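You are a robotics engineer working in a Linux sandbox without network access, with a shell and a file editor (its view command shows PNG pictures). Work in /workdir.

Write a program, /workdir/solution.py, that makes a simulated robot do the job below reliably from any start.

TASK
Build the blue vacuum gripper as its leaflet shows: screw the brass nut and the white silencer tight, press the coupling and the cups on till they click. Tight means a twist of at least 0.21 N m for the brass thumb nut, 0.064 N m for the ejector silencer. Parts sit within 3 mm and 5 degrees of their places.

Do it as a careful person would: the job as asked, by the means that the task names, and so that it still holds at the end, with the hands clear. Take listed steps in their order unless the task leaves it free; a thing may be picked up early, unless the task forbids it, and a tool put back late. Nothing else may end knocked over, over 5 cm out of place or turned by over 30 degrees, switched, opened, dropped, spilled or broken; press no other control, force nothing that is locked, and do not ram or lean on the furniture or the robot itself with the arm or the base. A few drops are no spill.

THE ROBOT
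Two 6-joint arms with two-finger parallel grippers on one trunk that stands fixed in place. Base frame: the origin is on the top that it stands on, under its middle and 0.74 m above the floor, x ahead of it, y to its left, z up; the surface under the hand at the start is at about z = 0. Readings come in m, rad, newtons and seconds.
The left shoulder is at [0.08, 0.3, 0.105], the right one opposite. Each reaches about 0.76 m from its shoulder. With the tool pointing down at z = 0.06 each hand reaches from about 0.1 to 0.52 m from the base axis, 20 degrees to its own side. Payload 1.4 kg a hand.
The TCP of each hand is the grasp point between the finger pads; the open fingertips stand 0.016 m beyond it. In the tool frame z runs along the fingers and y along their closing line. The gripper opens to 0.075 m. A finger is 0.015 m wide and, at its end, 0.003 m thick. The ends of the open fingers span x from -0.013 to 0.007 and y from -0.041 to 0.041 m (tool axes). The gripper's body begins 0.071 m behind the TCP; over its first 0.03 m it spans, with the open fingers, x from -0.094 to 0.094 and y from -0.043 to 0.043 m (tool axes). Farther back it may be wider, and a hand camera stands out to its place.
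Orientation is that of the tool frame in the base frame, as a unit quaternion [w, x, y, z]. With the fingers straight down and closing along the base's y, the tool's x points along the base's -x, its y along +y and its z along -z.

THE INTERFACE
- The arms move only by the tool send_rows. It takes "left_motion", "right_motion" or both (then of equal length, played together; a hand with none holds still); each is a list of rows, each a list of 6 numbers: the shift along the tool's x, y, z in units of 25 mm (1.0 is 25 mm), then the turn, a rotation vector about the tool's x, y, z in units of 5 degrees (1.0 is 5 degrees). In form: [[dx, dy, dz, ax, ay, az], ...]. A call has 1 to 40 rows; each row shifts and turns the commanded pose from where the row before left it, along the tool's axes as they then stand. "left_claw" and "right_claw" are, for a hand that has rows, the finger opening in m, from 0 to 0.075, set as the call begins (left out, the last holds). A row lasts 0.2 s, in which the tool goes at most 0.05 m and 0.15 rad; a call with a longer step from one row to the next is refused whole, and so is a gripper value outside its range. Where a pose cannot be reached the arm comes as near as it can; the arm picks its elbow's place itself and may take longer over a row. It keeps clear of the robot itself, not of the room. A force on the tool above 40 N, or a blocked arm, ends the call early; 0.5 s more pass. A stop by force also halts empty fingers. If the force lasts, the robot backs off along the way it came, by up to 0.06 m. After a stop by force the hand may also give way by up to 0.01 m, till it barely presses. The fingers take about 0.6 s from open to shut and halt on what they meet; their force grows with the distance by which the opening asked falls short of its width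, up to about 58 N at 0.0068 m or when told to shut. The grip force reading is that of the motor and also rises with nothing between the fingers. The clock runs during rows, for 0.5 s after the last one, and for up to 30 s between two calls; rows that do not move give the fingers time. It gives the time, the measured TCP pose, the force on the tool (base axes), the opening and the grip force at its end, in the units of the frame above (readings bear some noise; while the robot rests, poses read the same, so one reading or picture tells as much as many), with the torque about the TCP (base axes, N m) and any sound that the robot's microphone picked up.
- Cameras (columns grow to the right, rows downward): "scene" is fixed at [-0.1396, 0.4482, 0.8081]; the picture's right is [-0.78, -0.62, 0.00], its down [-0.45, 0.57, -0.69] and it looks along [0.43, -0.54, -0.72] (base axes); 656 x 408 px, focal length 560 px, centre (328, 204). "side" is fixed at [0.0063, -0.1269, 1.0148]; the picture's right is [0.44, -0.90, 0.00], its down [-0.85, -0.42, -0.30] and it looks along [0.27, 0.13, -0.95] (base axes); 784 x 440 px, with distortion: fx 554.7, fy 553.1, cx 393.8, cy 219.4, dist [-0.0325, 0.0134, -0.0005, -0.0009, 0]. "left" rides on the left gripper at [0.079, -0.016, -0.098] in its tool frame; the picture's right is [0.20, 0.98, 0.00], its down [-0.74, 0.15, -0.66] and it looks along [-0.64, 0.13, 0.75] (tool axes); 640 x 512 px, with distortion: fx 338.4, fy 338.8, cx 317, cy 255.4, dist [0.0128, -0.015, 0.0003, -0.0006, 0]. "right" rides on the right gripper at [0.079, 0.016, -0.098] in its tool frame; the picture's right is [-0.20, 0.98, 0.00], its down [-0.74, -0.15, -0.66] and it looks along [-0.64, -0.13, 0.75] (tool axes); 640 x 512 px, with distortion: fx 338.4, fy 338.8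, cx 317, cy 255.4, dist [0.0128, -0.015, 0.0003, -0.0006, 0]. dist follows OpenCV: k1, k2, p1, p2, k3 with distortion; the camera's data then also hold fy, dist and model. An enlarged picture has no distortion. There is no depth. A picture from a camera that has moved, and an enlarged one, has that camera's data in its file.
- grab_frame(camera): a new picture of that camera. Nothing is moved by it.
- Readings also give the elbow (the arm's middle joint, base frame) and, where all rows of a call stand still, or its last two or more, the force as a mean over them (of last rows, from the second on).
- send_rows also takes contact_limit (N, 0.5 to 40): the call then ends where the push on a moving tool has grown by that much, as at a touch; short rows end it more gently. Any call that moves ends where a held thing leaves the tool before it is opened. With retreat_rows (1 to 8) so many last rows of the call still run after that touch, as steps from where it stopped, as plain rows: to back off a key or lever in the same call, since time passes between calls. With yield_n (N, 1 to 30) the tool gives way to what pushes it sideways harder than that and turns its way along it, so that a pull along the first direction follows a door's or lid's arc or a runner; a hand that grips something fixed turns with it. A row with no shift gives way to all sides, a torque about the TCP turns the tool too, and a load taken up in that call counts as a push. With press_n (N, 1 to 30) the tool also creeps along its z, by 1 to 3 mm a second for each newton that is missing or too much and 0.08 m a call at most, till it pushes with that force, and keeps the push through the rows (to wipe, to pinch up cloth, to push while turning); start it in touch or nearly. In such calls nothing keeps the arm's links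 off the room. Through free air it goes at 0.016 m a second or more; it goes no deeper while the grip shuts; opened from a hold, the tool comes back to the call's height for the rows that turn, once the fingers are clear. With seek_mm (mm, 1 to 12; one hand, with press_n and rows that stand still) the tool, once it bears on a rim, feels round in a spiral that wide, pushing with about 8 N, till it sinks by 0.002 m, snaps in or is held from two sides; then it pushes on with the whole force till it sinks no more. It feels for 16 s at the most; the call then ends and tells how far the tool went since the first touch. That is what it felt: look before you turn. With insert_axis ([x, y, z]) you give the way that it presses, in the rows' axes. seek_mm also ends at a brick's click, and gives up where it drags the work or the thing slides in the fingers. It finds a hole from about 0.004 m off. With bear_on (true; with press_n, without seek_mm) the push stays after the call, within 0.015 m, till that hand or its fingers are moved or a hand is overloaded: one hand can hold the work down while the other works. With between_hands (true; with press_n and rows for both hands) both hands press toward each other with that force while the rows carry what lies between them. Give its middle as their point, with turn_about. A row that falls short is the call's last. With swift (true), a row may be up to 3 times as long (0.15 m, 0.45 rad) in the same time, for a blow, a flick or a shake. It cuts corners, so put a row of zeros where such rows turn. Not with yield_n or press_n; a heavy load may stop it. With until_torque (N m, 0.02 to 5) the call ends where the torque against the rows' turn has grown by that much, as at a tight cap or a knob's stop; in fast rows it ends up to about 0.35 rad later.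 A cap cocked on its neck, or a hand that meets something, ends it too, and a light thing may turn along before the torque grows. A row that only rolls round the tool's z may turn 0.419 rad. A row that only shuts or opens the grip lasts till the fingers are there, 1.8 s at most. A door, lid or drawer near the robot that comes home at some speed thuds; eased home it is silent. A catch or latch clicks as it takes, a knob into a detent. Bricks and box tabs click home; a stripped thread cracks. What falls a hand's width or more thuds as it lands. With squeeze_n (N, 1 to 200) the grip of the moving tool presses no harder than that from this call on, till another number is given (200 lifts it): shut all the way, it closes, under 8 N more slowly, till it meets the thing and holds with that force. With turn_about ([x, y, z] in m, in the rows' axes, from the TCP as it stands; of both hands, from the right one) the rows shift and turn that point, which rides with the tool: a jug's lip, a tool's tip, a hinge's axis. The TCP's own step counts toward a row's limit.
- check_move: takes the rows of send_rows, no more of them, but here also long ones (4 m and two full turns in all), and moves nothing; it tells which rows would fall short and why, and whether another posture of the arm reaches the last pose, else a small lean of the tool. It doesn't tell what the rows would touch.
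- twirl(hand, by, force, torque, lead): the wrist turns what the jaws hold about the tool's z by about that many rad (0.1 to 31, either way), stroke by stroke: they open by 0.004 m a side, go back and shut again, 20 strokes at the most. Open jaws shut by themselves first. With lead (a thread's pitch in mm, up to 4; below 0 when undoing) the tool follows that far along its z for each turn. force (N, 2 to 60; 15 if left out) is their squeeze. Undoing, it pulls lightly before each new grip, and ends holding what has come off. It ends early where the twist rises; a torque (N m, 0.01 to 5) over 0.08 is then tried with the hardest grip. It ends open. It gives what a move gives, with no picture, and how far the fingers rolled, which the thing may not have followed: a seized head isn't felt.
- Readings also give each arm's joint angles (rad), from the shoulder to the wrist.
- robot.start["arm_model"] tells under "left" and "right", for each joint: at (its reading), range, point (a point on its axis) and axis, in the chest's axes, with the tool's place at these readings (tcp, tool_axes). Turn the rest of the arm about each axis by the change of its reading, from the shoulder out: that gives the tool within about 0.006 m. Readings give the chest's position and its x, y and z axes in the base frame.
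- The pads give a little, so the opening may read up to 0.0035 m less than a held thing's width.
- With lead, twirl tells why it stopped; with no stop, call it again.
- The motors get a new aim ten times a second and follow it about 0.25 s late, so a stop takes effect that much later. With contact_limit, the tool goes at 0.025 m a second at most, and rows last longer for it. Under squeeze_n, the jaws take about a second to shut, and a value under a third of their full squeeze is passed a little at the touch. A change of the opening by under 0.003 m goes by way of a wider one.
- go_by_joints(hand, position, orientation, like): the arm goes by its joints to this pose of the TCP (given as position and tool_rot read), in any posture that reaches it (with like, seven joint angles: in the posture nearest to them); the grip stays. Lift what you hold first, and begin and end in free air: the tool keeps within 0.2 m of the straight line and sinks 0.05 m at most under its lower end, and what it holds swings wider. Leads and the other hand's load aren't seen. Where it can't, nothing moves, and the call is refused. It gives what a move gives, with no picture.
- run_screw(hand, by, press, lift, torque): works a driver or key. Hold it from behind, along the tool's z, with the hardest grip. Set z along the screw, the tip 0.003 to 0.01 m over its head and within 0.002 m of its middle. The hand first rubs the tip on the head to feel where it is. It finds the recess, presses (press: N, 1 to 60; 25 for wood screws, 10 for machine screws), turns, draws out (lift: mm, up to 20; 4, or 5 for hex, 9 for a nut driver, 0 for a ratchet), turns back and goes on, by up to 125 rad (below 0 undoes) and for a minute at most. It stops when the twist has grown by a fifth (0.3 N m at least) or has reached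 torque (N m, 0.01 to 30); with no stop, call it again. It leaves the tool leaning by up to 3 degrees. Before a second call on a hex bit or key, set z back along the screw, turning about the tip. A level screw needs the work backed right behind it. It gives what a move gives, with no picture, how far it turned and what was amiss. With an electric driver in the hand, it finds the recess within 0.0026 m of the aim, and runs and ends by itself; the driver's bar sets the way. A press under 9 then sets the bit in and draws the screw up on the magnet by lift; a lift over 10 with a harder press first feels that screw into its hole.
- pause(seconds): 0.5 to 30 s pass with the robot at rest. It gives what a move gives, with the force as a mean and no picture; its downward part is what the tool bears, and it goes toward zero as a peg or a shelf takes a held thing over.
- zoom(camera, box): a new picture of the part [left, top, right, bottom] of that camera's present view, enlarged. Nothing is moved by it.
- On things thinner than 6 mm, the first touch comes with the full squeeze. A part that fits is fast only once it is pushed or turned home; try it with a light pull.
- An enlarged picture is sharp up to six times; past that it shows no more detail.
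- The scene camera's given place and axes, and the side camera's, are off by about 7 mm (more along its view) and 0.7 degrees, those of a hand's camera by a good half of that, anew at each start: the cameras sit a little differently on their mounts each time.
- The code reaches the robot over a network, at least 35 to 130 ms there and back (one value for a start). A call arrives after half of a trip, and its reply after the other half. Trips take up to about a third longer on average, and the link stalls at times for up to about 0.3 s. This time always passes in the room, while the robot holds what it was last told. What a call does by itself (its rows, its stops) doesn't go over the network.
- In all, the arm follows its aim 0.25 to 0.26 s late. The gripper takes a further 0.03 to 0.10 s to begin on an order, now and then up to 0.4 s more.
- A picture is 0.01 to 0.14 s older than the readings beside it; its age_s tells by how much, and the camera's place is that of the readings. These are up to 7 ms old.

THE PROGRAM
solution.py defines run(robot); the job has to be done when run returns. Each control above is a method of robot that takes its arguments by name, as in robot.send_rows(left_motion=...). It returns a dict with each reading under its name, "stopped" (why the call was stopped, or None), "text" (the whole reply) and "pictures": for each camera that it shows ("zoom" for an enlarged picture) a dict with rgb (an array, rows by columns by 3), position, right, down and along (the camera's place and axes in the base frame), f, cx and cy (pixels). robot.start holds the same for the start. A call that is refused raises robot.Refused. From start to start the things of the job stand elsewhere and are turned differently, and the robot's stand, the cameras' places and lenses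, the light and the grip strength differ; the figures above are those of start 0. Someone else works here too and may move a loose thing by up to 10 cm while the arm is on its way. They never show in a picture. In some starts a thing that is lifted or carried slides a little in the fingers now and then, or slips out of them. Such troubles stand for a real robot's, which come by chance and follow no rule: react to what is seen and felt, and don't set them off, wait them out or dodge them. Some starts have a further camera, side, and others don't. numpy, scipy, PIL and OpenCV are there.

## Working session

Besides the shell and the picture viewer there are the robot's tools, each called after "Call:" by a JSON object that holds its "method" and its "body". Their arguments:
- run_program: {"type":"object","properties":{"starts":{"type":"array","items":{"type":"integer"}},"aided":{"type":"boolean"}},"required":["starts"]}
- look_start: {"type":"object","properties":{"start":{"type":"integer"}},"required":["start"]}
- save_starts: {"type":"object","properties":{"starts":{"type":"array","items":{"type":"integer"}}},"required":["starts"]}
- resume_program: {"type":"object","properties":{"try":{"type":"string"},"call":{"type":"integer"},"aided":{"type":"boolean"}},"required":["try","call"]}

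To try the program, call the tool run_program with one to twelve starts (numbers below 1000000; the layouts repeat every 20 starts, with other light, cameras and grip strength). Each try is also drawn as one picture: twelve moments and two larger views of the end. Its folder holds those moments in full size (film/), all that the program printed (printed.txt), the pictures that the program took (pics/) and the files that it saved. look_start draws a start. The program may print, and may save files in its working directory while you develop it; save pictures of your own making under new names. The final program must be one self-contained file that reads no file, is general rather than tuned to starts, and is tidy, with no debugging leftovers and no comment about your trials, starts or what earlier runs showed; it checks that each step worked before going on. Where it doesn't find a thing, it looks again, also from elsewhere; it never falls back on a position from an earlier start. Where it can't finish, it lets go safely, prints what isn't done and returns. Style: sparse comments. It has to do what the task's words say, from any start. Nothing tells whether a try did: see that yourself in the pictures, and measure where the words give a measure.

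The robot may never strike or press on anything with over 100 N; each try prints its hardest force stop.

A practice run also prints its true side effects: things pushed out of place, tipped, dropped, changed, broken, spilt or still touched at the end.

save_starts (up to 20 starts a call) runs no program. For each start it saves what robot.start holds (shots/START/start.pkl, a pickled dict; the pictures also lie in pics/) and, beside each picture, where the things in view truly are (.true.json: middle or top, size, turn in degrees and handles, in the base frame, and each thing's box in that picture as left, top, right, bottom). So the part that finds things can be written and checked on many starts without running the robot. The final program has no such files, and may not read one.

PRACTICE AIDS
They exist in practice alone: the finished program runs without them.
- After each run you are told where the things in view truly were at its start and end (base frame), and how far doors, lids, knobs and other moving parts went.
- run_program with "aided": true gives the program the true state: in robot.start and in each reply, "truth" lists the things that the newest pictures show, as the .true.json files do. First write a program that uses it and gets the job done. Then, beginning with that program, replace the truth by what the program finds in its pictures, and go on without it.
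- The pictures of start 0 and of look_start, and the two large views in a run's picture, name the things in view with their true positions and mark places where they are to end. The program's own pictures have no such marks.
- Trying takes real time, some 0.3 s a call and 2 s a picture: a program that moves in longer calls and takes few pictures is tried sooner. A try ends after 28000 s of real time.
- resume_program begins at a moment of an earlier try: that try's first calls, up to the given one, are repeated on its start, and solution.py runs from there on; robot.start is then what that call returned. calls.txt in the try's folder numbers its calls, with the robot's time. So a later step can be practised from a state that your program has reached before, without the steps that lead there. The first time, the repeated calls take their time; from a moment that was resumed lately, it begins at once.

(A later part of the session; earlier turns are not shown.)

```bash
cd /workdir; cat dev/p3_arm.py
```

```text
# ---------------------------------------------------------------- arms

JOINTS = [0, 1, 3, 4, 5, 6]
FRICTION = np.array([4, 10, 8, 7, 7, 6]) * 1e-3  # how far each motor trails its aim, rad
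STIFFNESS = np.array([80, 80, 80, 10, 10, 10.0])  # N m for each rad that a motor is off its aim
PLAY = np.array([1.7, 0.7, 0.3, 0.6, 1.2, 0.5]) * 1e-3  # how far each link trails its motor, rad
SAG = np.array([0, 13.3, -8.1, 103, 90, 0]) * 1e-3  # rad for each kg m that a joint bears
MASSES = np.triu(np.tile([1.0, 0.6, 0.4, 0.9], (6, 1)), -1)
# What is unknown at each start: joint offsets, the arm's footing, the camera's seat.
SPREAD = np.r_[0.012, 0.015, 0.015, 0.05, 0.03, 0.06, [1.5 * MM] * 3, 6e-3, 6e-3, 3e-3, [4 * MM] * 3, [5e-3] * 3]
STILL = [0.0] * 6
WIDEST = 0.075
PAD = np.array([0.7, 0, 9]) * MM  # the middle of the pads' ends, in the tool frame


def finger_section(h):
    """The corners (x, y from the pad, z) of a finger at h mm from its tip."""
    thick = np.interp(h, [0, 28, 51, 87], [2.8, 7.7, 17.4, 28])
    return np.array([(x, y, 16.4 - h) for x in (7, -5.6 - 0.86 * h) for y in (0, thick)]) * MM


FINGER = [Block(np.r_[finger_section(a), finger_section(b)]) for a, b in ((0, 28), (28, 87))]
FINGER_OUTLINE = np.array([(7.0, 17.4, -35), (6.8, 7.7, -11.5), (6.6, 2.8, 16.6), (6.2, 0, 15.6), (-5.4, 0, 15.4),
                           (-28.7, 0.56, -12)]) * MM
FINGER_POINTS = np.vstack([np.linspace(section[k], section[k + 2], 3 + h // 9) for k in (0, 1)
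                           for h in (0, 4, 8, 13, 18, 24, 30, 37, 45, 54, 64, 75, 87) for section in [finger_section(h)]])
PALM = box((-92, 10), (-47, 47), (-101, -70))
FOOT = Lathe([(42, 0), (42, 60), (58, 60), (58, 150)])
FOOT_PLATE = box((-38, 38), (-104, 104), (0, 3))


def read_pose(reply, side):
    w, x, y, z = reply[side + '_tool_rot']
    return frame(reply[side + '_position'], Rotation.from_quat([x, y, z, w]).as_matrix())


def both_fingers(points, opening):
    return [(points + SIDEWAYS * opening / 2) * [1, side, 1] for side in (1, -1)]


def reachable(q):
    return np.isfinite(q).all(-1)


class Arm:
    """One arm. Joint angles are as read; poses are true ones, by way of the calibration."""

    def __init__(self, robot, side):
        self.robot, self.side = robot, side
        self.inward = 1 if side == 'right' else -1
        model, chest = robot.start['arm_model'][side], np.array(robot.start['chest position'])
        self.rest, self.limits = np.array(model['at'])[JOINTS], np.array(model['range'])[JOINTS]
        self.points, self.axes = np.array(model['point'])[JOINTS] + chest, unit(np.array(model['axis'])[JOINTS])
        self.rest_tool = frame(model['tcp'] + chest, squared(model['tool_axes']))
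        self.spans = np.diff(np.r_[self.points, [self.rest_tool[:3, 3]]], axis=0)[..., None]
        self.lens = View(robot.start['pictures'][side])
        self.given_mount = inverse(read_pose(robot.start, side)) @ self.lens.pose
        self.errors, self.seat, self.seat_weight = np.zeros(18), np.zeros(6), np.zeros((6, 6))
        self.seated, self.sightings = False, []
        self.drag = np.zeros(6)  # which way friction holds each joint back, -1 to 1
        self.read(robot.start)
        self.aim = self.motor
        self.held = None  # a Thing, in the tool frame

    # -- geometry

    def chain(self, q):
        """The tool's pose, and each joint's point and axis."""
        turns = rot(self.axes * (q - self.rest)[..., None])
        for k in range(1, 6):
            turns[..., k, :, :] = turns[..., k - 1, :, :] @ turns[..., k, :, :]
        spans = (turns @ self.spans)[..., 0]
        ends = self.points[0] + np.cumsum(spans, -2)
        tool = frame(ends[..., 5, :], turns[..., 5, :, :] @ self.rest_tool[:3, :3])
        return tool, ends - spans, (turns @ self.axes[..., None])[..., 0]

    def invert(self, pose, q=None):
        """The angles for a pose; NaN where there are none."""
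        if q is None:
            wrist = apply(pose, [-0.044, 0, -0.17]) - self.points[0]
            bearing = np.arctan2(wrist[..., 1], wrist[..., 0])
            roll = (bearing - np.arctan2(pose[..., 1, 1], pose[..., 0, 1]) + 1.5 * np.pi) % (2 * np.pi) - np.pi
            q = np.stack(np.broadcast_arrays(bearing * self.inward, 0.2, 1.6, 1.2, np.pi / 2, roll * self.inward), -1)
        for _ in range(16):
            tool, points, axes = self.chain(q)
            miss = difference(pose, tool)
            found = np.abs(miss).max(-1) < 2e-5
            if found.all():
                break
            slope = np.concatenate([cross(axes, tool[..., None, :3, 3] - points), axes], -1)
            step = np.linalg.solve(slope @ slope.swapaxes(-1, -2) + 1e-7 * np.eye(6), slope @ miss[..., None])[..., 0]
            q = q + step / np.maximum(1, 2 * np.abs(step).max(-1, keepdims=True))
        return np.where(found[..., None], q, np.nan)

    def bend(self, q, errors):
        tool, points, axes = self.chain(q)
        weights = np.concatenate([points[..., 2:5, :], apply(tool, [0, 0, -0.11])[..., None, :]], -2)
        levers = ((weights[..., None, :, :] - points[..., None, :]) * cross(axes, UP)[..., None, :]).sum(-1)
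        return errors[..., :6] + SAG * (levers * MASSES).sum(-1)

    def footing(self, errors):
        """Where the arm stands, given that its tool starts about where it is read."""
        bent = self.chain(self.rest + self.bend(self.rest, errors))[0]
        return nudged(frame(self.rest_tool[:3, 3] + 2.8 * MM * UP), errors[..., 6:12]) @ frame(-bent[..., :3, 3])

    def tool(self, q=None, errors=None):
        q, errors = self.q if q is None else q, self.errors if errors is None else errors
        return self.footing(errors) @ self.chain(q + self.bend(q, errors))[0]

    def camera(self, q=None, errors=None):
        return self.tool(q, errors) @ nudged(self.given_mount, (self.errors if errors is None else errors)[..., 12:])

    def joints_for(self, pose, seed=None, margin=0.03):
        """The angles that put the tool there; NaN where it is out of reach."""
        true = self.invert(inverse(self.footing(self.errors)) @ pose, seed)
        q = true - self.bend(true - self.bend(true, self.errors), self.errors)
        within = (q > self.limits[:, 0] + margin) & (q < self.limits[:, 1] - margin)
        return np.where(within.all(-1, keepdims=True), q, np.nan)

    def limbs(self, q):
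        """Balls that cover the camera, the wrist, the forearm and the upper arm."""
        footing = self.footing(self.errors)
        tool, points, axes = self.chain(q + self.bend(q, self.errors))
        near = np.array([(86, 16 * self.inward, -106), (60, 10 * self.inward, -105), (30, 0, -105), (-44, 0, -110),
                         (-44, 0, -150)]) * MM
        motor = points[..., 4:5, :] - axes[..., 4:5, :] * self.inward * np.array([[-0.04], [0.01], [0.048]])
        share = np.linspace(0, 1, 6)[:, None]
        rods = [points[..., k:k + 1, :] * (1 - share) + points[..., k - 1:k, :] * share for k in (3, 2)]
        radii = np.r_[20, 13, 15, 40, 36, 40, 42, 40, 45, [38] * 4, 55, 55, [42] * 4, 48] * MM
        return apply(footing, np.concatenate([apply(tool, near), motor, *rods], -2)), radii

    def gaps(self, q, things, opening, load=None):
        """The least gap between the arm, with its load, and the things or its own foot."""
        points = np.vstack(both_fingers(FINGER_POINTS, opening) + [PALM.corners])
        if load is not None:
            points = np.r_[points, apply(load.pose, load.shape.corners[::1 + len(load.shape.corners) // 60])]
            points = np.r_[points, apply(load.pose, load.shape.edges(UP)[::3, :3])]
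        hand, (limbs, radii) = apply(self.tool(q), points), self.limbs(q)
        own = clearance(np.concatenate([hand, limbs[..., :8, :]], -2), np.r_[np.zeros(len(points)), radii[:8]],
                        things + [Thing('arm', FOOT, frame(self.points[0] * [1, 1, 0]))])
        return np.minimum(own, clearance(limbs[..., 8:-2, :], radii[8:-2], things))

    def fingers(self, tool=None):
        return [Thing('finger', Block(points), self.tool() if tool is None else tool) for block in FINGER
                for points in both_fingers(block.corners, self.width)]

    def bulk(self):
        """The whole arm, as things that are in the way or in the picture."""
        limbs, radii = self.limbs(self.q)
        foot = frame(self.points[0] * [1, 1, 0])
        return self.fingers() + [Thing('arm', PALM, self.tool()), Thing('arm', Balls(limbs[3:], radii[3:]), frame()),
                                 Thing('arm', FOOT, foot), Thing('arm', FOOT_PLATE, foot),
                                 Thing('camera', Balls(limbs[:3], radii[:3]), frame())]

    # -- calibration

    def calibrate(self, body, free=False):
        """Finds the errors that best explain the sightings of the body; with free, the body's pose too."""
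        q, seen, weights = (np.array(column) for column in zip(*self.sightings))
        spread = np.r_[SPREAD, np.array([0.05, 0.05, 1 * MM, 0.01, 0.01, 0.1]) if free else np.full(6, 1e-6)]
        x = np.r_[self.errors, np.zeros(6)]
        for _ in range(4):
            tries = x + np.r_[[np.zeros(24)], np.eye(24) * 1e-6][:, None]
            miss = difference(self.camera(q, tries[..., :18]) @ seen, nudged(body, tries[..., 18:]))
            miss = (weights @ miss[..., None])[..., 0]
            miss = (miss / np.sqrt(1 + (miss[0] ** 2).sum(-1, keepdims=True) / 20)).reshape(25, -1)
            slope = (miss[1:] - miss[0]) / 1e-6
            curve, pull = slope @ slope.T + np.diag(1 / spread ** 2), slope @ miss[0] + x / spread ** 2
            curve[12:18, 12:18] += self.seat_weight
            pull[12:18] += self.seat_weight @ (x[12:18] - self.seat)
            x = x - np.linalg.solve(curve, pull)
        self.errors = x[:18]
        return nudged(body, x[18:])

    def find_seat(self):
        """Finds how the camera sits on the hand, from the outline of the open fingers."""
        view = self.look(apply(self.tool(), [0, 0, -0.005]), 0.1)
        view.pose = self.given_mount
        edges = [line_edge(a, b, 1.2 * MM)[1:-1] if norm(a - b) > 4 * MM else line_edge(a, b, 0.4 * MM)[1:-1]
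                 for corners in both_fingers(FINGER_OUTLINE, self.width) for a, b in zip(corners, corners[1:])]
        jaws = Block(np.eye(4)[:, :3] * MM + 0.2 * UP, np.vstack(edges))
        pivot = frame(self.given_mount[:3, 3])
        jaws.lines[:, :3] -= pivot[:3, 3]
        fit = fit_pose([view], [Thing('fingers', jaws, pivot)], (), 11 * MM, (5 * MM, 5e-3), 4 * MM)
        fit = fit_pose([view], [Thing('fingers', jaws, fit.pose)], (), 0, (5 * MM, 5e-3), 0.8 * MM)
        show(view, 'seat', [Thing('fingers', jaws, fit.pose)], text=f'{fit.support:.2f}')  #D
        if fit.support < 0.6:
            return False
        self.seat = difference(pivot @ inverse(fit.pose) @ self.given_mount, self.given_mount)
        self.seat_weight = np.linalg.inv(np.linalg.inv(fit.information + np.diag(1 / SPREAD[12:] ** 2))
                                         + np.diag([0.15 * MM] * 3 + [1e-4] * 3) ** 2)
        self.errors[12:] = self.seat
        note('seat', self.side, self.seat * 1e3, fit.support)  #D
        return True

    # -- moving

    def read(self, reply):
        self.reply = reply
        angles = np.array(reply[self.side + '_joint angles'])[JOINTS]
        refined = self.invert(read_pose(reply, self.side), angles)
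        self.motor = refined if reachable(refined) else angles
        self.width = reply[self.side + '_grip_width']
        self.force = np.array(reply.get(self.side + '_mean force', reply[self.side + '_contact_force']))
        self.moment = np.array(reply[self.side + '_moment'])

    @property
    def q(self):
        return self.motor - self.drag * PLAY

    def rows(self, aims):
        rows, last = [], self.chain(self.aim)[0]
        for goal in self.chain(np.array(aims))[0]:
            step = difference(goal, last)
            count = int(1 + max(norm(step[:3]) / 0.045, norm(step[3:]) / 0.145))
            for _ in range(count):
                rows.append(np.r_[step[:3] @ last[:3, :3] / 0.025, step[3:] @ last[:3, :3] / (5 * DEG)] / count)
                last = nudged(last, step / count)
        return [row.tolist() for row in rows]

    def send(self, rows, opening=None, **options):
        if opening is not None:
            options[self.side + '_claw'] = float(np.clip(opening, 0, WIDEST))
        for k in range(0, len(rows), 40):
            self.read(self.robot.send_rows(**{self.side + '_motion': rows[k:k + 40]}, **options))
            if self.reply['stopped']:
                break

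    def lost_aim(self):
        self.aim, self.drag = self.motor, np.zeros(6)

    def drive(self, aims, drag, opening=None, wait=0, touching=False, **options):
        """Sends the motors through these aims. In free air, where they come to rest tells where the command is."""
        self.send(self.rows(aims) + [STILL] * wait, opening, **options)
        self.aim, self.drag = aims[-1], drag
        if self.reply['stopped']:
            self.lost_aim()
        elif not touching:
            likely = self.motor + drag * FRICTION
            self.aim = likely + np.clip(0.4 * (self.aim - likely), -3e-3, 3e-3)
        return not self.reply['stopped']

    def follow(self, path, opening=None, wait=0, **options):
        """Runs through joint angles, leading each joint by as much as its friction holds it back."""
        last, drag, aims = self.q, self.drag, []
        for q in path:
            drag = drag + (np.sign(q - last) - drag) * np.clip(np.abs(q - last) / 1.5e-3 - 0.3, 0, 1)
            aims.append(q + drag * (FRICTION + PLAY))
            last = q
        done = self.drive(aims, drag, opening, wait, **options)
        note('  moved', len(path), difference(self.tool(), self.tool(last)) * 1e3, 'F', self.force, 'M', self.moment, 'w', self.width * 1e3, self.reply['stopped'], level=1)  #D
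        return done

    def line(self, goal, step):
        """Joint angles along the straight way to a pose."""
        way = difference(goal, self.tool())
        count = int(1 + max(norm(way[:3]) / step, norm(way[3:]) / 0.13))
        return self.joints_for(np.array(steps(self.tool(), goal, count)), self.q, margin=0.003)

    def sweep(self, start, goal, step=0.036):
        """Joint angles evenly spaced from start to goal."""
        tools = self.chain(np.linspace(start, goal, 5))[0]
        ways = difference(tools[1:], tools[:-1])
        count = int(1 + 4 * max(norm(ways[:, :3]).max(), norm(ways[:, 3:]).max() * 0.277) / step)
        return np.linspace(start, goal, count + 1)[1:]

    def move(self, goal, step=0.02, **options):
        path = self.line(goal, step)
        if not reachable(path).all():
            raise Trouble(f'the {self.side} arm cannot reach the place')
        return self.follow(path, **options)

    def ease(self, goals, tremor=(2.1, 0.5), push=0.0, touching=False):
        """Goes through poses near by, a row for each, with a fading tremor that keeps the joints from sticking.

        With push (N, for each row) it also bears straight down on what it holds."""
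        q = self.joints_for(np.array(goals), self.q, margin=0.003)
        if not reachable(q).all():
            raise Trouble(f'the {self.side} arm cannot reach the place')
        tool, points, axes = self.chain(self.q + self.bend(self.q, self.errors))
        lever = cross(axes, apply(tool, PAD if self.held is None else self.held.middle) - points)[:, 2]
        aims = q - np.multiply.outer(push, lever / STIFFNESS)
        swings = np.linspace(*tremor, len(q) - 1) * (-1) ** np.arange(len(q) - 1)
        aims[:-1] += np.outer(swings, FRICTION * [1, 1, -1, 1, 1, 1])
        done = self.drive(aims, np.zeros(6), touching=touching)
        note('  eased', difference(self.tool(), goals[-1]) * 1e3, 'F', self.force * 1.0, 'e', (aims[-1] - self.motor) * 1e3, self.reply['stopped'], level=1)  #D
        return done

    def settle(self, goal, within, tries=3, point=(0, 0, 0)):
        """Corrects until a point of the tool lies that near to where the goal has it."""
        for _ in range(tries):
            miss = apply(self.tool(), point) - apply(goal, point)
            if norm(miss * [1, 1, 0.6]) < within and norm(difference(self.tool(), goal)[3:]) < 0.4 * DEG + 8 * within:
                return True
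            self.ease(steps(self.tool(), goal, 3) + [goal] * 6)
        return False

    def grip(self, opening, force=200, wait=4):
        self.send([STILL] * wait, opening, squeeze_n=force)
        note('  grip', opening, force, 'w', self.width * 1e3, self.reply[self.side + '_finger_force'], 'F', self.force, level=1)  #D

    def look(self, around=None, size=0.0):
        """The hand camera's whole picture, or the part of it that spans that size around a point."""
        if around is None:
            picture = self.robot.grab_frame(camera=self.side)['pictures'][self.side]
        else:
            self.lens.pose = self.camera()
            half = np.clip(size * self.lens.scale(around) / 2, 43, 250) * np.array([1.25, 1])
            middle = np.clip(self.lens.pixel(around), half, self.lens.size - half)
            window = np.r_[middle - half, middle + half].tolist()
            picture = self.robot.zoom(camera=self.side, box=window)['pictures']['zoom']
        view = View(picture)
        motor = self.invert(view.pose @ inverse(self.given_mount), self.motor)
        if reachable(motor):
            self.motor = motor
        view.pose, view.q = self.camera(), self.q
        return view
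```

```bash
cd /workdir; cat dev/p4_cell.py
```

```text
# ---------------------------------------------------------------- the bench

class Leaflet:
    """A card that leans back from its foot. Where it stands is narrowed down as it comes into view."""
    SHIFTS = np.array(grid(np.arange(-28, 29, 4), np.arange(-60, 61, 5), [0])).T * MM

    def __init__(self, foot, right, left):
        self.corners = np.array([(foot + dx, y, z) for y in (right, left) for dx, z in ((0, -45), (130, 225), (195, -45))]) * MM
        steps = np.arange(3, 40, 6)
        face = [(foot + 5, y, -35, 1) for y in np.linspace(right + 10, left - 10, 20)]
        front = [(foot - 8, y, -45, -1) for y in np.linspace(right + 10, left - 10, 20)]
        ends = [(foot + 10, end + way * side * step, -25, side) for end, way in ((right, 1), (left, -1))
                for side in (1, -1) for step in steps]
        marks = np.array(face + front + ends, float)
        self.marks, self.pale = marks[:, :3] * MM + self.SHIFTS[:, None], marks[:, 3]
        self.votes = np.zeros(len(self.SHIFTS))
        self.update()

    def update(self):
        likely = self.SHIFTS[self.votes > self.votes.max() - 3]
        margins = np.array(grid([likely[:, 0].min() - 5 * MM], [likely[:, 1].min() - 4 * MM, likely[:, 1].max() + 4 * MM], [0])).T
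        self.thing = Thing('leaflet', Block((self.corners + margins[:, None]).reshape(-1, 3)), frame())

    def observe(self, view, body, colours, free):
        points = apply(body, self.marks)
        pixels = view.pixel(points)
        u, v = np.moveaxis(np.clip(pixels, 0, view.size - 1).astype(int), -1, 0)
        seen = view.shows(pixels) & (view.depth(points) > 0.05) & free[v, u]
        self.votes -= (seen & np.where(self.pale > 0, colours['mat'][v, u], colours['pale'][v, u])).sum(1)
        self.update()


class Bench:
    """What is known of the bench, and the ways of the arms over it."""

    def __init__(self, robot):
        self.arms = [Arm(robot, side) for side in ('right', 'left')]
        self.body = None
        self.fitted = []  # parts on the body, in its frame
        self.loose = []
        self.leaflets = [Leaflet(*place) for place in LEAFLETS]
        self.outlooks = {}
        self.unseen = np.zeros((0, 3))

    def fixtures(self):
        if self.body is None:
            return [POLE]
        return [POLE] + placed(BODY + self.fitted + SURROUNDINGS + [card.thing for card in self.leaflets], self.body)

    def other(self, arm):
        return self.arms[arm is self.arms[0]]

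    def obstacles(self, arm, but=None):
        return self.fixtures() + [thing for thing in self.loose if thing is not but] + self.other(arm).bulk()

    # -- moving about

    def raised(self, arm, q, heights):
        """Joint angles over q, with the hand leaning outward as far as the wrist needs it."""
        tool = arm.tool(q)
        outward = cross(unit((tool[:3, 3] - arm.points[0]) * [1, 1, 0]), UP)
        rise, tilt = grid(heights, np.array([0, 5, 10, 16, 24, 34]) * DEG)
        options = arm.joints_for(nudged(tool, np.c_[np.outer(rise, UP), np.outer(tilt, outward)]), q)
        return [row[reachable(row)][0] for row in options.reshape(len(heights), -1, 6) if reachable(row).any()]

    def route(self, arm, goal, opening):
        """Corners of a free way from where the arm is to the goal; the lowest such way comes first."""
        things = self.obstacles(arm)
        ends = np.array([arm.q, goal])
        room, places = arm.gaps(ends, things, opening, arm.held), arm.tool(ends)[:, :3, 3]
        known = {}

        def free(a, b):
            key = a.tobytes() + b.tobytes()
            if key not in known:
                path = arm.sweep(a, b, 0.012)
                far = norm(arm.tool(path)[:, None, :3, 3] - places)
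                need = np.minimum((0.8 * room - 1 * MM + 0.2 * far).min(1), 12 * MM)
                known[key] = (arm.gaps(path, things, opening, arm.held) > np.minimum(need, room.min() + need.clip(0))).all()
            return known[key]

        heights = [0.02, 0.045, 0.075, 0.11]
        starts, goals = ([q] + self.raised(arm, q, heights) for q in ends)
        folded = [np.r_[q[0], arm.joints_for(self.parking(arm))[1:5], q[5]] for q in ends]
        ways = [[arm.q, a, b, goal] for a in starts for b in goals]
        ways += [[arm.q, a, *middle, b, goal] for a in starts[1:] or starts for b in goals[1:] or goals
                 for middle in ([folded[0]], [folded[1]], [(folded[0] + folded[1]) / 2], folded)]
        for way in sorted(ways, key=lambda way: len(way) + norm(np.diff(arm.tool(np.array(way))[:, :3, 3], axis=0)).sum()):
            way = [q for k, q in enumerate(way) if k == 0 or q is not way[k - 1] and np.abs(q - way[k - 1]).max() > 0]
            if all(free(a, b) for a, b in sorted(zip(way, way[1:]), key=lambda leg: norm(leg[0] - leg[1]))):
                return way
        raise Trouble(f'no free way for the {arm.side} arm')

    def travel(self, arm, goal, opening=None):
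        way = self.route(arm, goal, max(arm.width, opening or 0))
        note('travel', arm.side, len(way), arm.tool(goal)[:3, 3], level=1)  #D
        for corner in way[1:]:
            if not arm.follow(arm.sweep(arm.q, corner, 0.025 if arm.held else 0.036), opening, wait=1):
                raise Trouble(f'the {arm.side} arm was stopped: {arm.reply["stopped"]}')

    def parking(self, arm):
        return hand_pose(arm.points[0] * [1, 1, 0] + [0.16, -0.03 * arm.inward, 0.19], -0.2 * arm.inward, 0.2)

    def park(self, arm):
        goal = arm.joints_for(self.parking(arm))
        if np.abs(goal - arm.q).max() > 0.1:
            self.travel(arm, goal)

    # -- finding the body

    def sight_body(self, arm, view, others, wide=False):
        """Fits the body in a hand camera's picture and adds that to the arm's calibration."""
        things = placed(BODY, self.body)
        others = others + arm.fingers() + placed(self.fitted, self.body)
        fit = fit_pose([view], things, others, 5 * MM, (5 * MM, 1.5 * DEG), 2.5 * MM)
        if wide or fit.support < 0.55:
            fit = max(fit, search_pose(view, things, others), key=lambda fit: fit.support)
        fit = fit_pose([view], placed(BODY, fit.pose), others, 0, (5 * MM, 2 * DEG), 1 * MM)
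        show(view, 'body', placed(BODY, fit.pose), others, f'{fit.support:.2f} {fit.count}')  #D
        note('body', arm.side, round(fit.support, 2), fit.count, difference(fit.pose, self.body) * 1e3)  #D
        if fit.support < 0.55 or fit.count < 60:
            return None
        spread = 2 * np.linalg.inv(fit.information + np.eye(6)) + np.diag([0.4 * MM] * 3 + [2e-3] * 3) ** 2
        arm.sightings.append((view.q, inverse(view.pose) @ fit.pose, np.linalg.cholesky(np.linalg.inv(spread)).T))
        return fit.pose

    def guess_body(self, view):
        """The pose of the biggest blue top that is about as long as the body."""
        count, labels = cv2.connectedComponents(view.colours()['blue'].astype(np.uint8))
        best, pose = 0, None
        for k in np.flatnonzero(np.bincount(labels.ravel())[1:] > 500) + 1:
            points = view.on_level(np.argwhere(labels == k)[:, ::-1], BODY_TOP - 3 * MM)[:, :2]
            middle, size, angle = cv2.minAreaRect(points.astype(np.float32))
            if 0.16 < max(size) < 0.27 and 0.05 < min(size) < 0.13 and len(points) > best:
                yaw = (angle + 90 * (size[0] > size[1]) + 90) % 180 - 90
                best, pose = len(points), frame([*middle, BODY_TOP]) @ spun(yaw * DEG)
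        return pose

    def find_body(self):
        arm = self.arms[0]
        for reach, bearing, yaw, tilt in ((0.17, 30, 40, 15), (0.17, 55, 65, 15), (0.2, 10, 15, 15), (0.24, 40, 40, 25),
                                          (0.2, 55, 40, 5), (0.2, 20, 60, 5), (0.28, 55, 70, 25)):
            place = arm.points[0] * [1, 1, 0] + [reach * np.cos(bearing * DEG), reach * np.sin(bearing * DEG), 0.17]
            self.travel(arm, arm.joints_for(hand_pose(place, yaw * DEG, tilt * DEG)))
            view = arm.look()
            show(view, 'find')  #D
            arm.seated = arm.seated or arm.find_seat()
            self.body = self.guess_body(view)
            if self.body is not None:
                seen = self.sight_body(arm, arm.look(self.body[:3, 3], 0.22), [], wide=True)
                if seen is not None:
                    self.body = arm.calibrate(frame([*seen[:2, 3], BODY_TOP]), free=True)
                    return
            self.body = None
        raise Trouble('the blue body was not found')

    def calibrate(self, arm):
        """Views the body from three postures that differ as much as they can."""
        q, cameras = self.viewpoints(arm)
        marks = apply(self.body, BODY[0].shape.corners[:4])
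        worth = []
        for arm.lens.pose in cameras:
            pixels = arm.lens.pixel(marks)
            shown = arm.lens.shows(pixels, 25) & (pixels[:, 1] < 235) & (arm.lens.depth(marks) > 0.05)
            way = arm.lens.eye - self.body[:3, 3]
            worth.append(shown.mean() ** 2 * unit(way)[2] / max(norm(way), 0.2))
        worth = np.array(worth)
        for _ in range(7):
            if len(arm.sightings) >= 3 and arm.seated:
                break
            novelty = np.min([norm(q - seen[0]) for seen in arm.sightings] + [np.ones(len(q))], axis=0)
            best = np.argmax(worth * novelty)
            worth[norm(q - q[best]) < 0.2] = 0
            try:
                self.travel(arm, q[best])
            except Trouble:
                continue
            arm.seated = arm.seated or arm.find_seat()
            view = arm.look(self.body[:3, 3], 0.2)
            if self.sight_body(arm, view, [], wide=not arm.sightings) is not None:
                first = arm is self.arms[0]
                self.body = arm.calibrate(frame([*self.body[:2, 3], BODY_TOP]) if first else self.body, free=first)
                self.observe(arm, arm.look())
        note('calibrated', arm.side, arm.errors * 1e3, difference(self.body, frame()) * 1e3)  #D
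        if len(arm.sightings) < 2 or not arm.seated:
            raise Trouble(f'the {arm.side} hand could not be calibrated on the body')

    # -- finding the parts

    def viewpoints(self, arm):
        """Free postures high over the mat, and where the camera is in each."""
        if arm not in self.outlooks:
            reach, bearing, yaw, tilt, height = grid([0.16, 0.24, 0.32, 0.4], np.arange(-45, 106, 15) * DEG * arm.inward,
                                                     np.arange(-90, 91, 30) * DEG, [0, 0.3], [0.145, 0.2])
            places = arm.points[0] * [1, 1, 0] + np.c_[reach * np.cos(bearing), reach * np.sin(bearing), height]
            q = arm.joints_for(hand_pose(places, bearing + yaw, tilt), margin=0.06)
            q = q[reachable(q)]
            self.outlooks[arm] = q[arm.gaps(q, self.obstacles(arm), WIDEST) > 25 * MM]
        return self.outlooks[arm], arm.camera(self.outlooks[arm])

    def mat(self):
        """Places on the mat where a part may lie."""
        x, y = grid(np.arange(-0.36, 0.26, 0.02), np.arange(TAPES[0] - 0.01, TAPES[1] + 0.02, 0.02))
        points = apply(self.body, np.c_[x, y, np.full(len(x), 0.012 - BODY_TOP)])
        things = self.fixtures() + [Thing('arm', FOOT, frame(arm.points[0] * [1, 1, 0])) for arm in self.arms]
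        return points[(clearance(points[:, None], np.zeros(1), things) > 8 * MM) & (points[:, 0] > -0.02)]

    def observe(self, arm, view):
        """Updates the loose parts from a whole picture."""
        colours = view.colours()
        own = arm.bulk()[:-1] + ([arm.held.at(arm.tool() @ arm.held.pose)] if arm.held else [])
        free = ~view.cover(own + self.other(arm).bulk() + [POLE] + placed(BODY + self.fitted, self.body), 5)
        for card in self.leaflets:
            card.observe(view, self.body, colours, free)
        free &= ~view.cover(self.fixtures(), 5)
        pixels = np.moveaxis(np.indices(view.size[::-1])[::-1], 0, -1)
        ground = view.on_level(pixels, 0)
        across = apply(inverse(self.body), ground)[..., 1]
        free &= (norm(ground - view.eye) < 0.6) & (across > TAPES[0] - 0.08) & (across < TAPES[1] + 0.08) & (ground[..., 0] > -0.06)
        for tape in TAPES:
            near = colours['brass'] & free & (np.abs(across - tape) < 0.02)
            if near.any() and np.ptp(ground[near][:, 0]) > 0.07:
                colours['brass'] &= np.abs(across - np.median(across[near])) > 7.5 * MM
        found = [thing for thing in spot(view, colours, free) if norm(thing.middle - view.eye) < 0.5]

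        def in_sight(points):
            u, v = np.moveaxis(np.clip(view.pixel(points), 0, view.size - 1).astype(int), -1, 0)
            return view.shows(view.pixel(points), 8) & free[v, u] & (norm(points - view.eye) < 0.45)

        for old in list(self.loose):
            twin = next((new for new in found if norm(new.middle - old.middle) < 22 * MM), None)
            if twin is not None and twin.name == old.name and (twin.score > old.score or flat_distance(twin.pose, old.pose) > 12 * MM and twin.score > 0.6 * old.score):
                old.pose, old.score = twin.pose, twin.score
            elif twin is not None and twin.name != old.name and twin.score > old.score:
                self.loose.remove(old)
                continue
            elif twin is None and in_sight(apply(old.pose, old.shape.corners)).all():
                u, v = view.pixel(old.middle).astype(int)
                if colours['mat'][v - 2:v + 3, u - 2:u + 3].mean() > 0.5 or view.scale(old.middle) * MM > 1.2 * old.score:
                    self.loose.remove(old)
            if twin is not None:
                found.remove(twin)
        self.loose += found
        self.unseen = self.unseen[~(in_sight(self.unseen) & in_sight(self.unseen + 0.02 * UP))]
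        show(view, 'observe', self.loose, free=free)  #D
        note('observe', arm.side, len(self.unseen), [f'{t.name[:3]}{lean(t.pose) / DEG:.0f}' for t in self.loose])  #D

    def count(self, name):
        return sum(thing.name == name for thing in self.loose + self.fitted)

    def survey(self, enough, near=None):
        """Looks over the parts of the mat not yet seen, those near a place first, until enough() holds."""
        tried = []
        while not enough() and len(self.unseen) and len(tried) < 14:
            weight = np.ones(len(self.unseen)) if near is None else 1 / (1 + (norm(self.unseen - near) / 0.1) ** 2)
            options = []
            for arm in self.arms:
                for q, arm.lens.pose in zip(*self.viewpoints(arm)):
                    pixels, way = arm.lens.pixel(self.unseen), arm.lens.eye - self.unseen
                    beside = (pixels[:, 1] < 185) | (pixels[:, 1] < 330) & (np.abs(pixels[:, 0] - 320 + 45 * arm.inward) > 210)
                    over = apply(inverse(self.body), self.unseen + way * 0.025 / way[:, 2:])
                    shown = arm.lens.shows(pixels, 25) & beside & (norm(way) < 0.42) & (BODY[0].shape.gap(over) > 0.012)
                    if not any(arm is other and norm(q - seen) < 0.3 for other, seen in tried):
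                        options.append((weight @ shown / (1 + 0.1 * norm(q - arm.q)), arm, q))
            worth, arm, q = max(options, key=lambda option: option[0])
            if worth == 0:
                break
            tried.append((arm, q))
            try:
                self.park(self.other(arm))
                self.travel(arm, q, WIDEST)
            except Trouble:
                continue
            self.observe(arm, arm.look())
        return enough()

    def start(self):
        for arm in self.arms:
            back = hand_pose(arm.tool()[:3, 3] * [0.65, 1, 0] + 0.14 * UP, 0.0)
            arm.move(back, step=0.036, opening=WIDEST)
            self.park(arm)
        self.find_body()
        self.unseen = self.mat()
        for arm in self.arms:
            self.park(self.other(arm))
            self.calibrate(arm)
```

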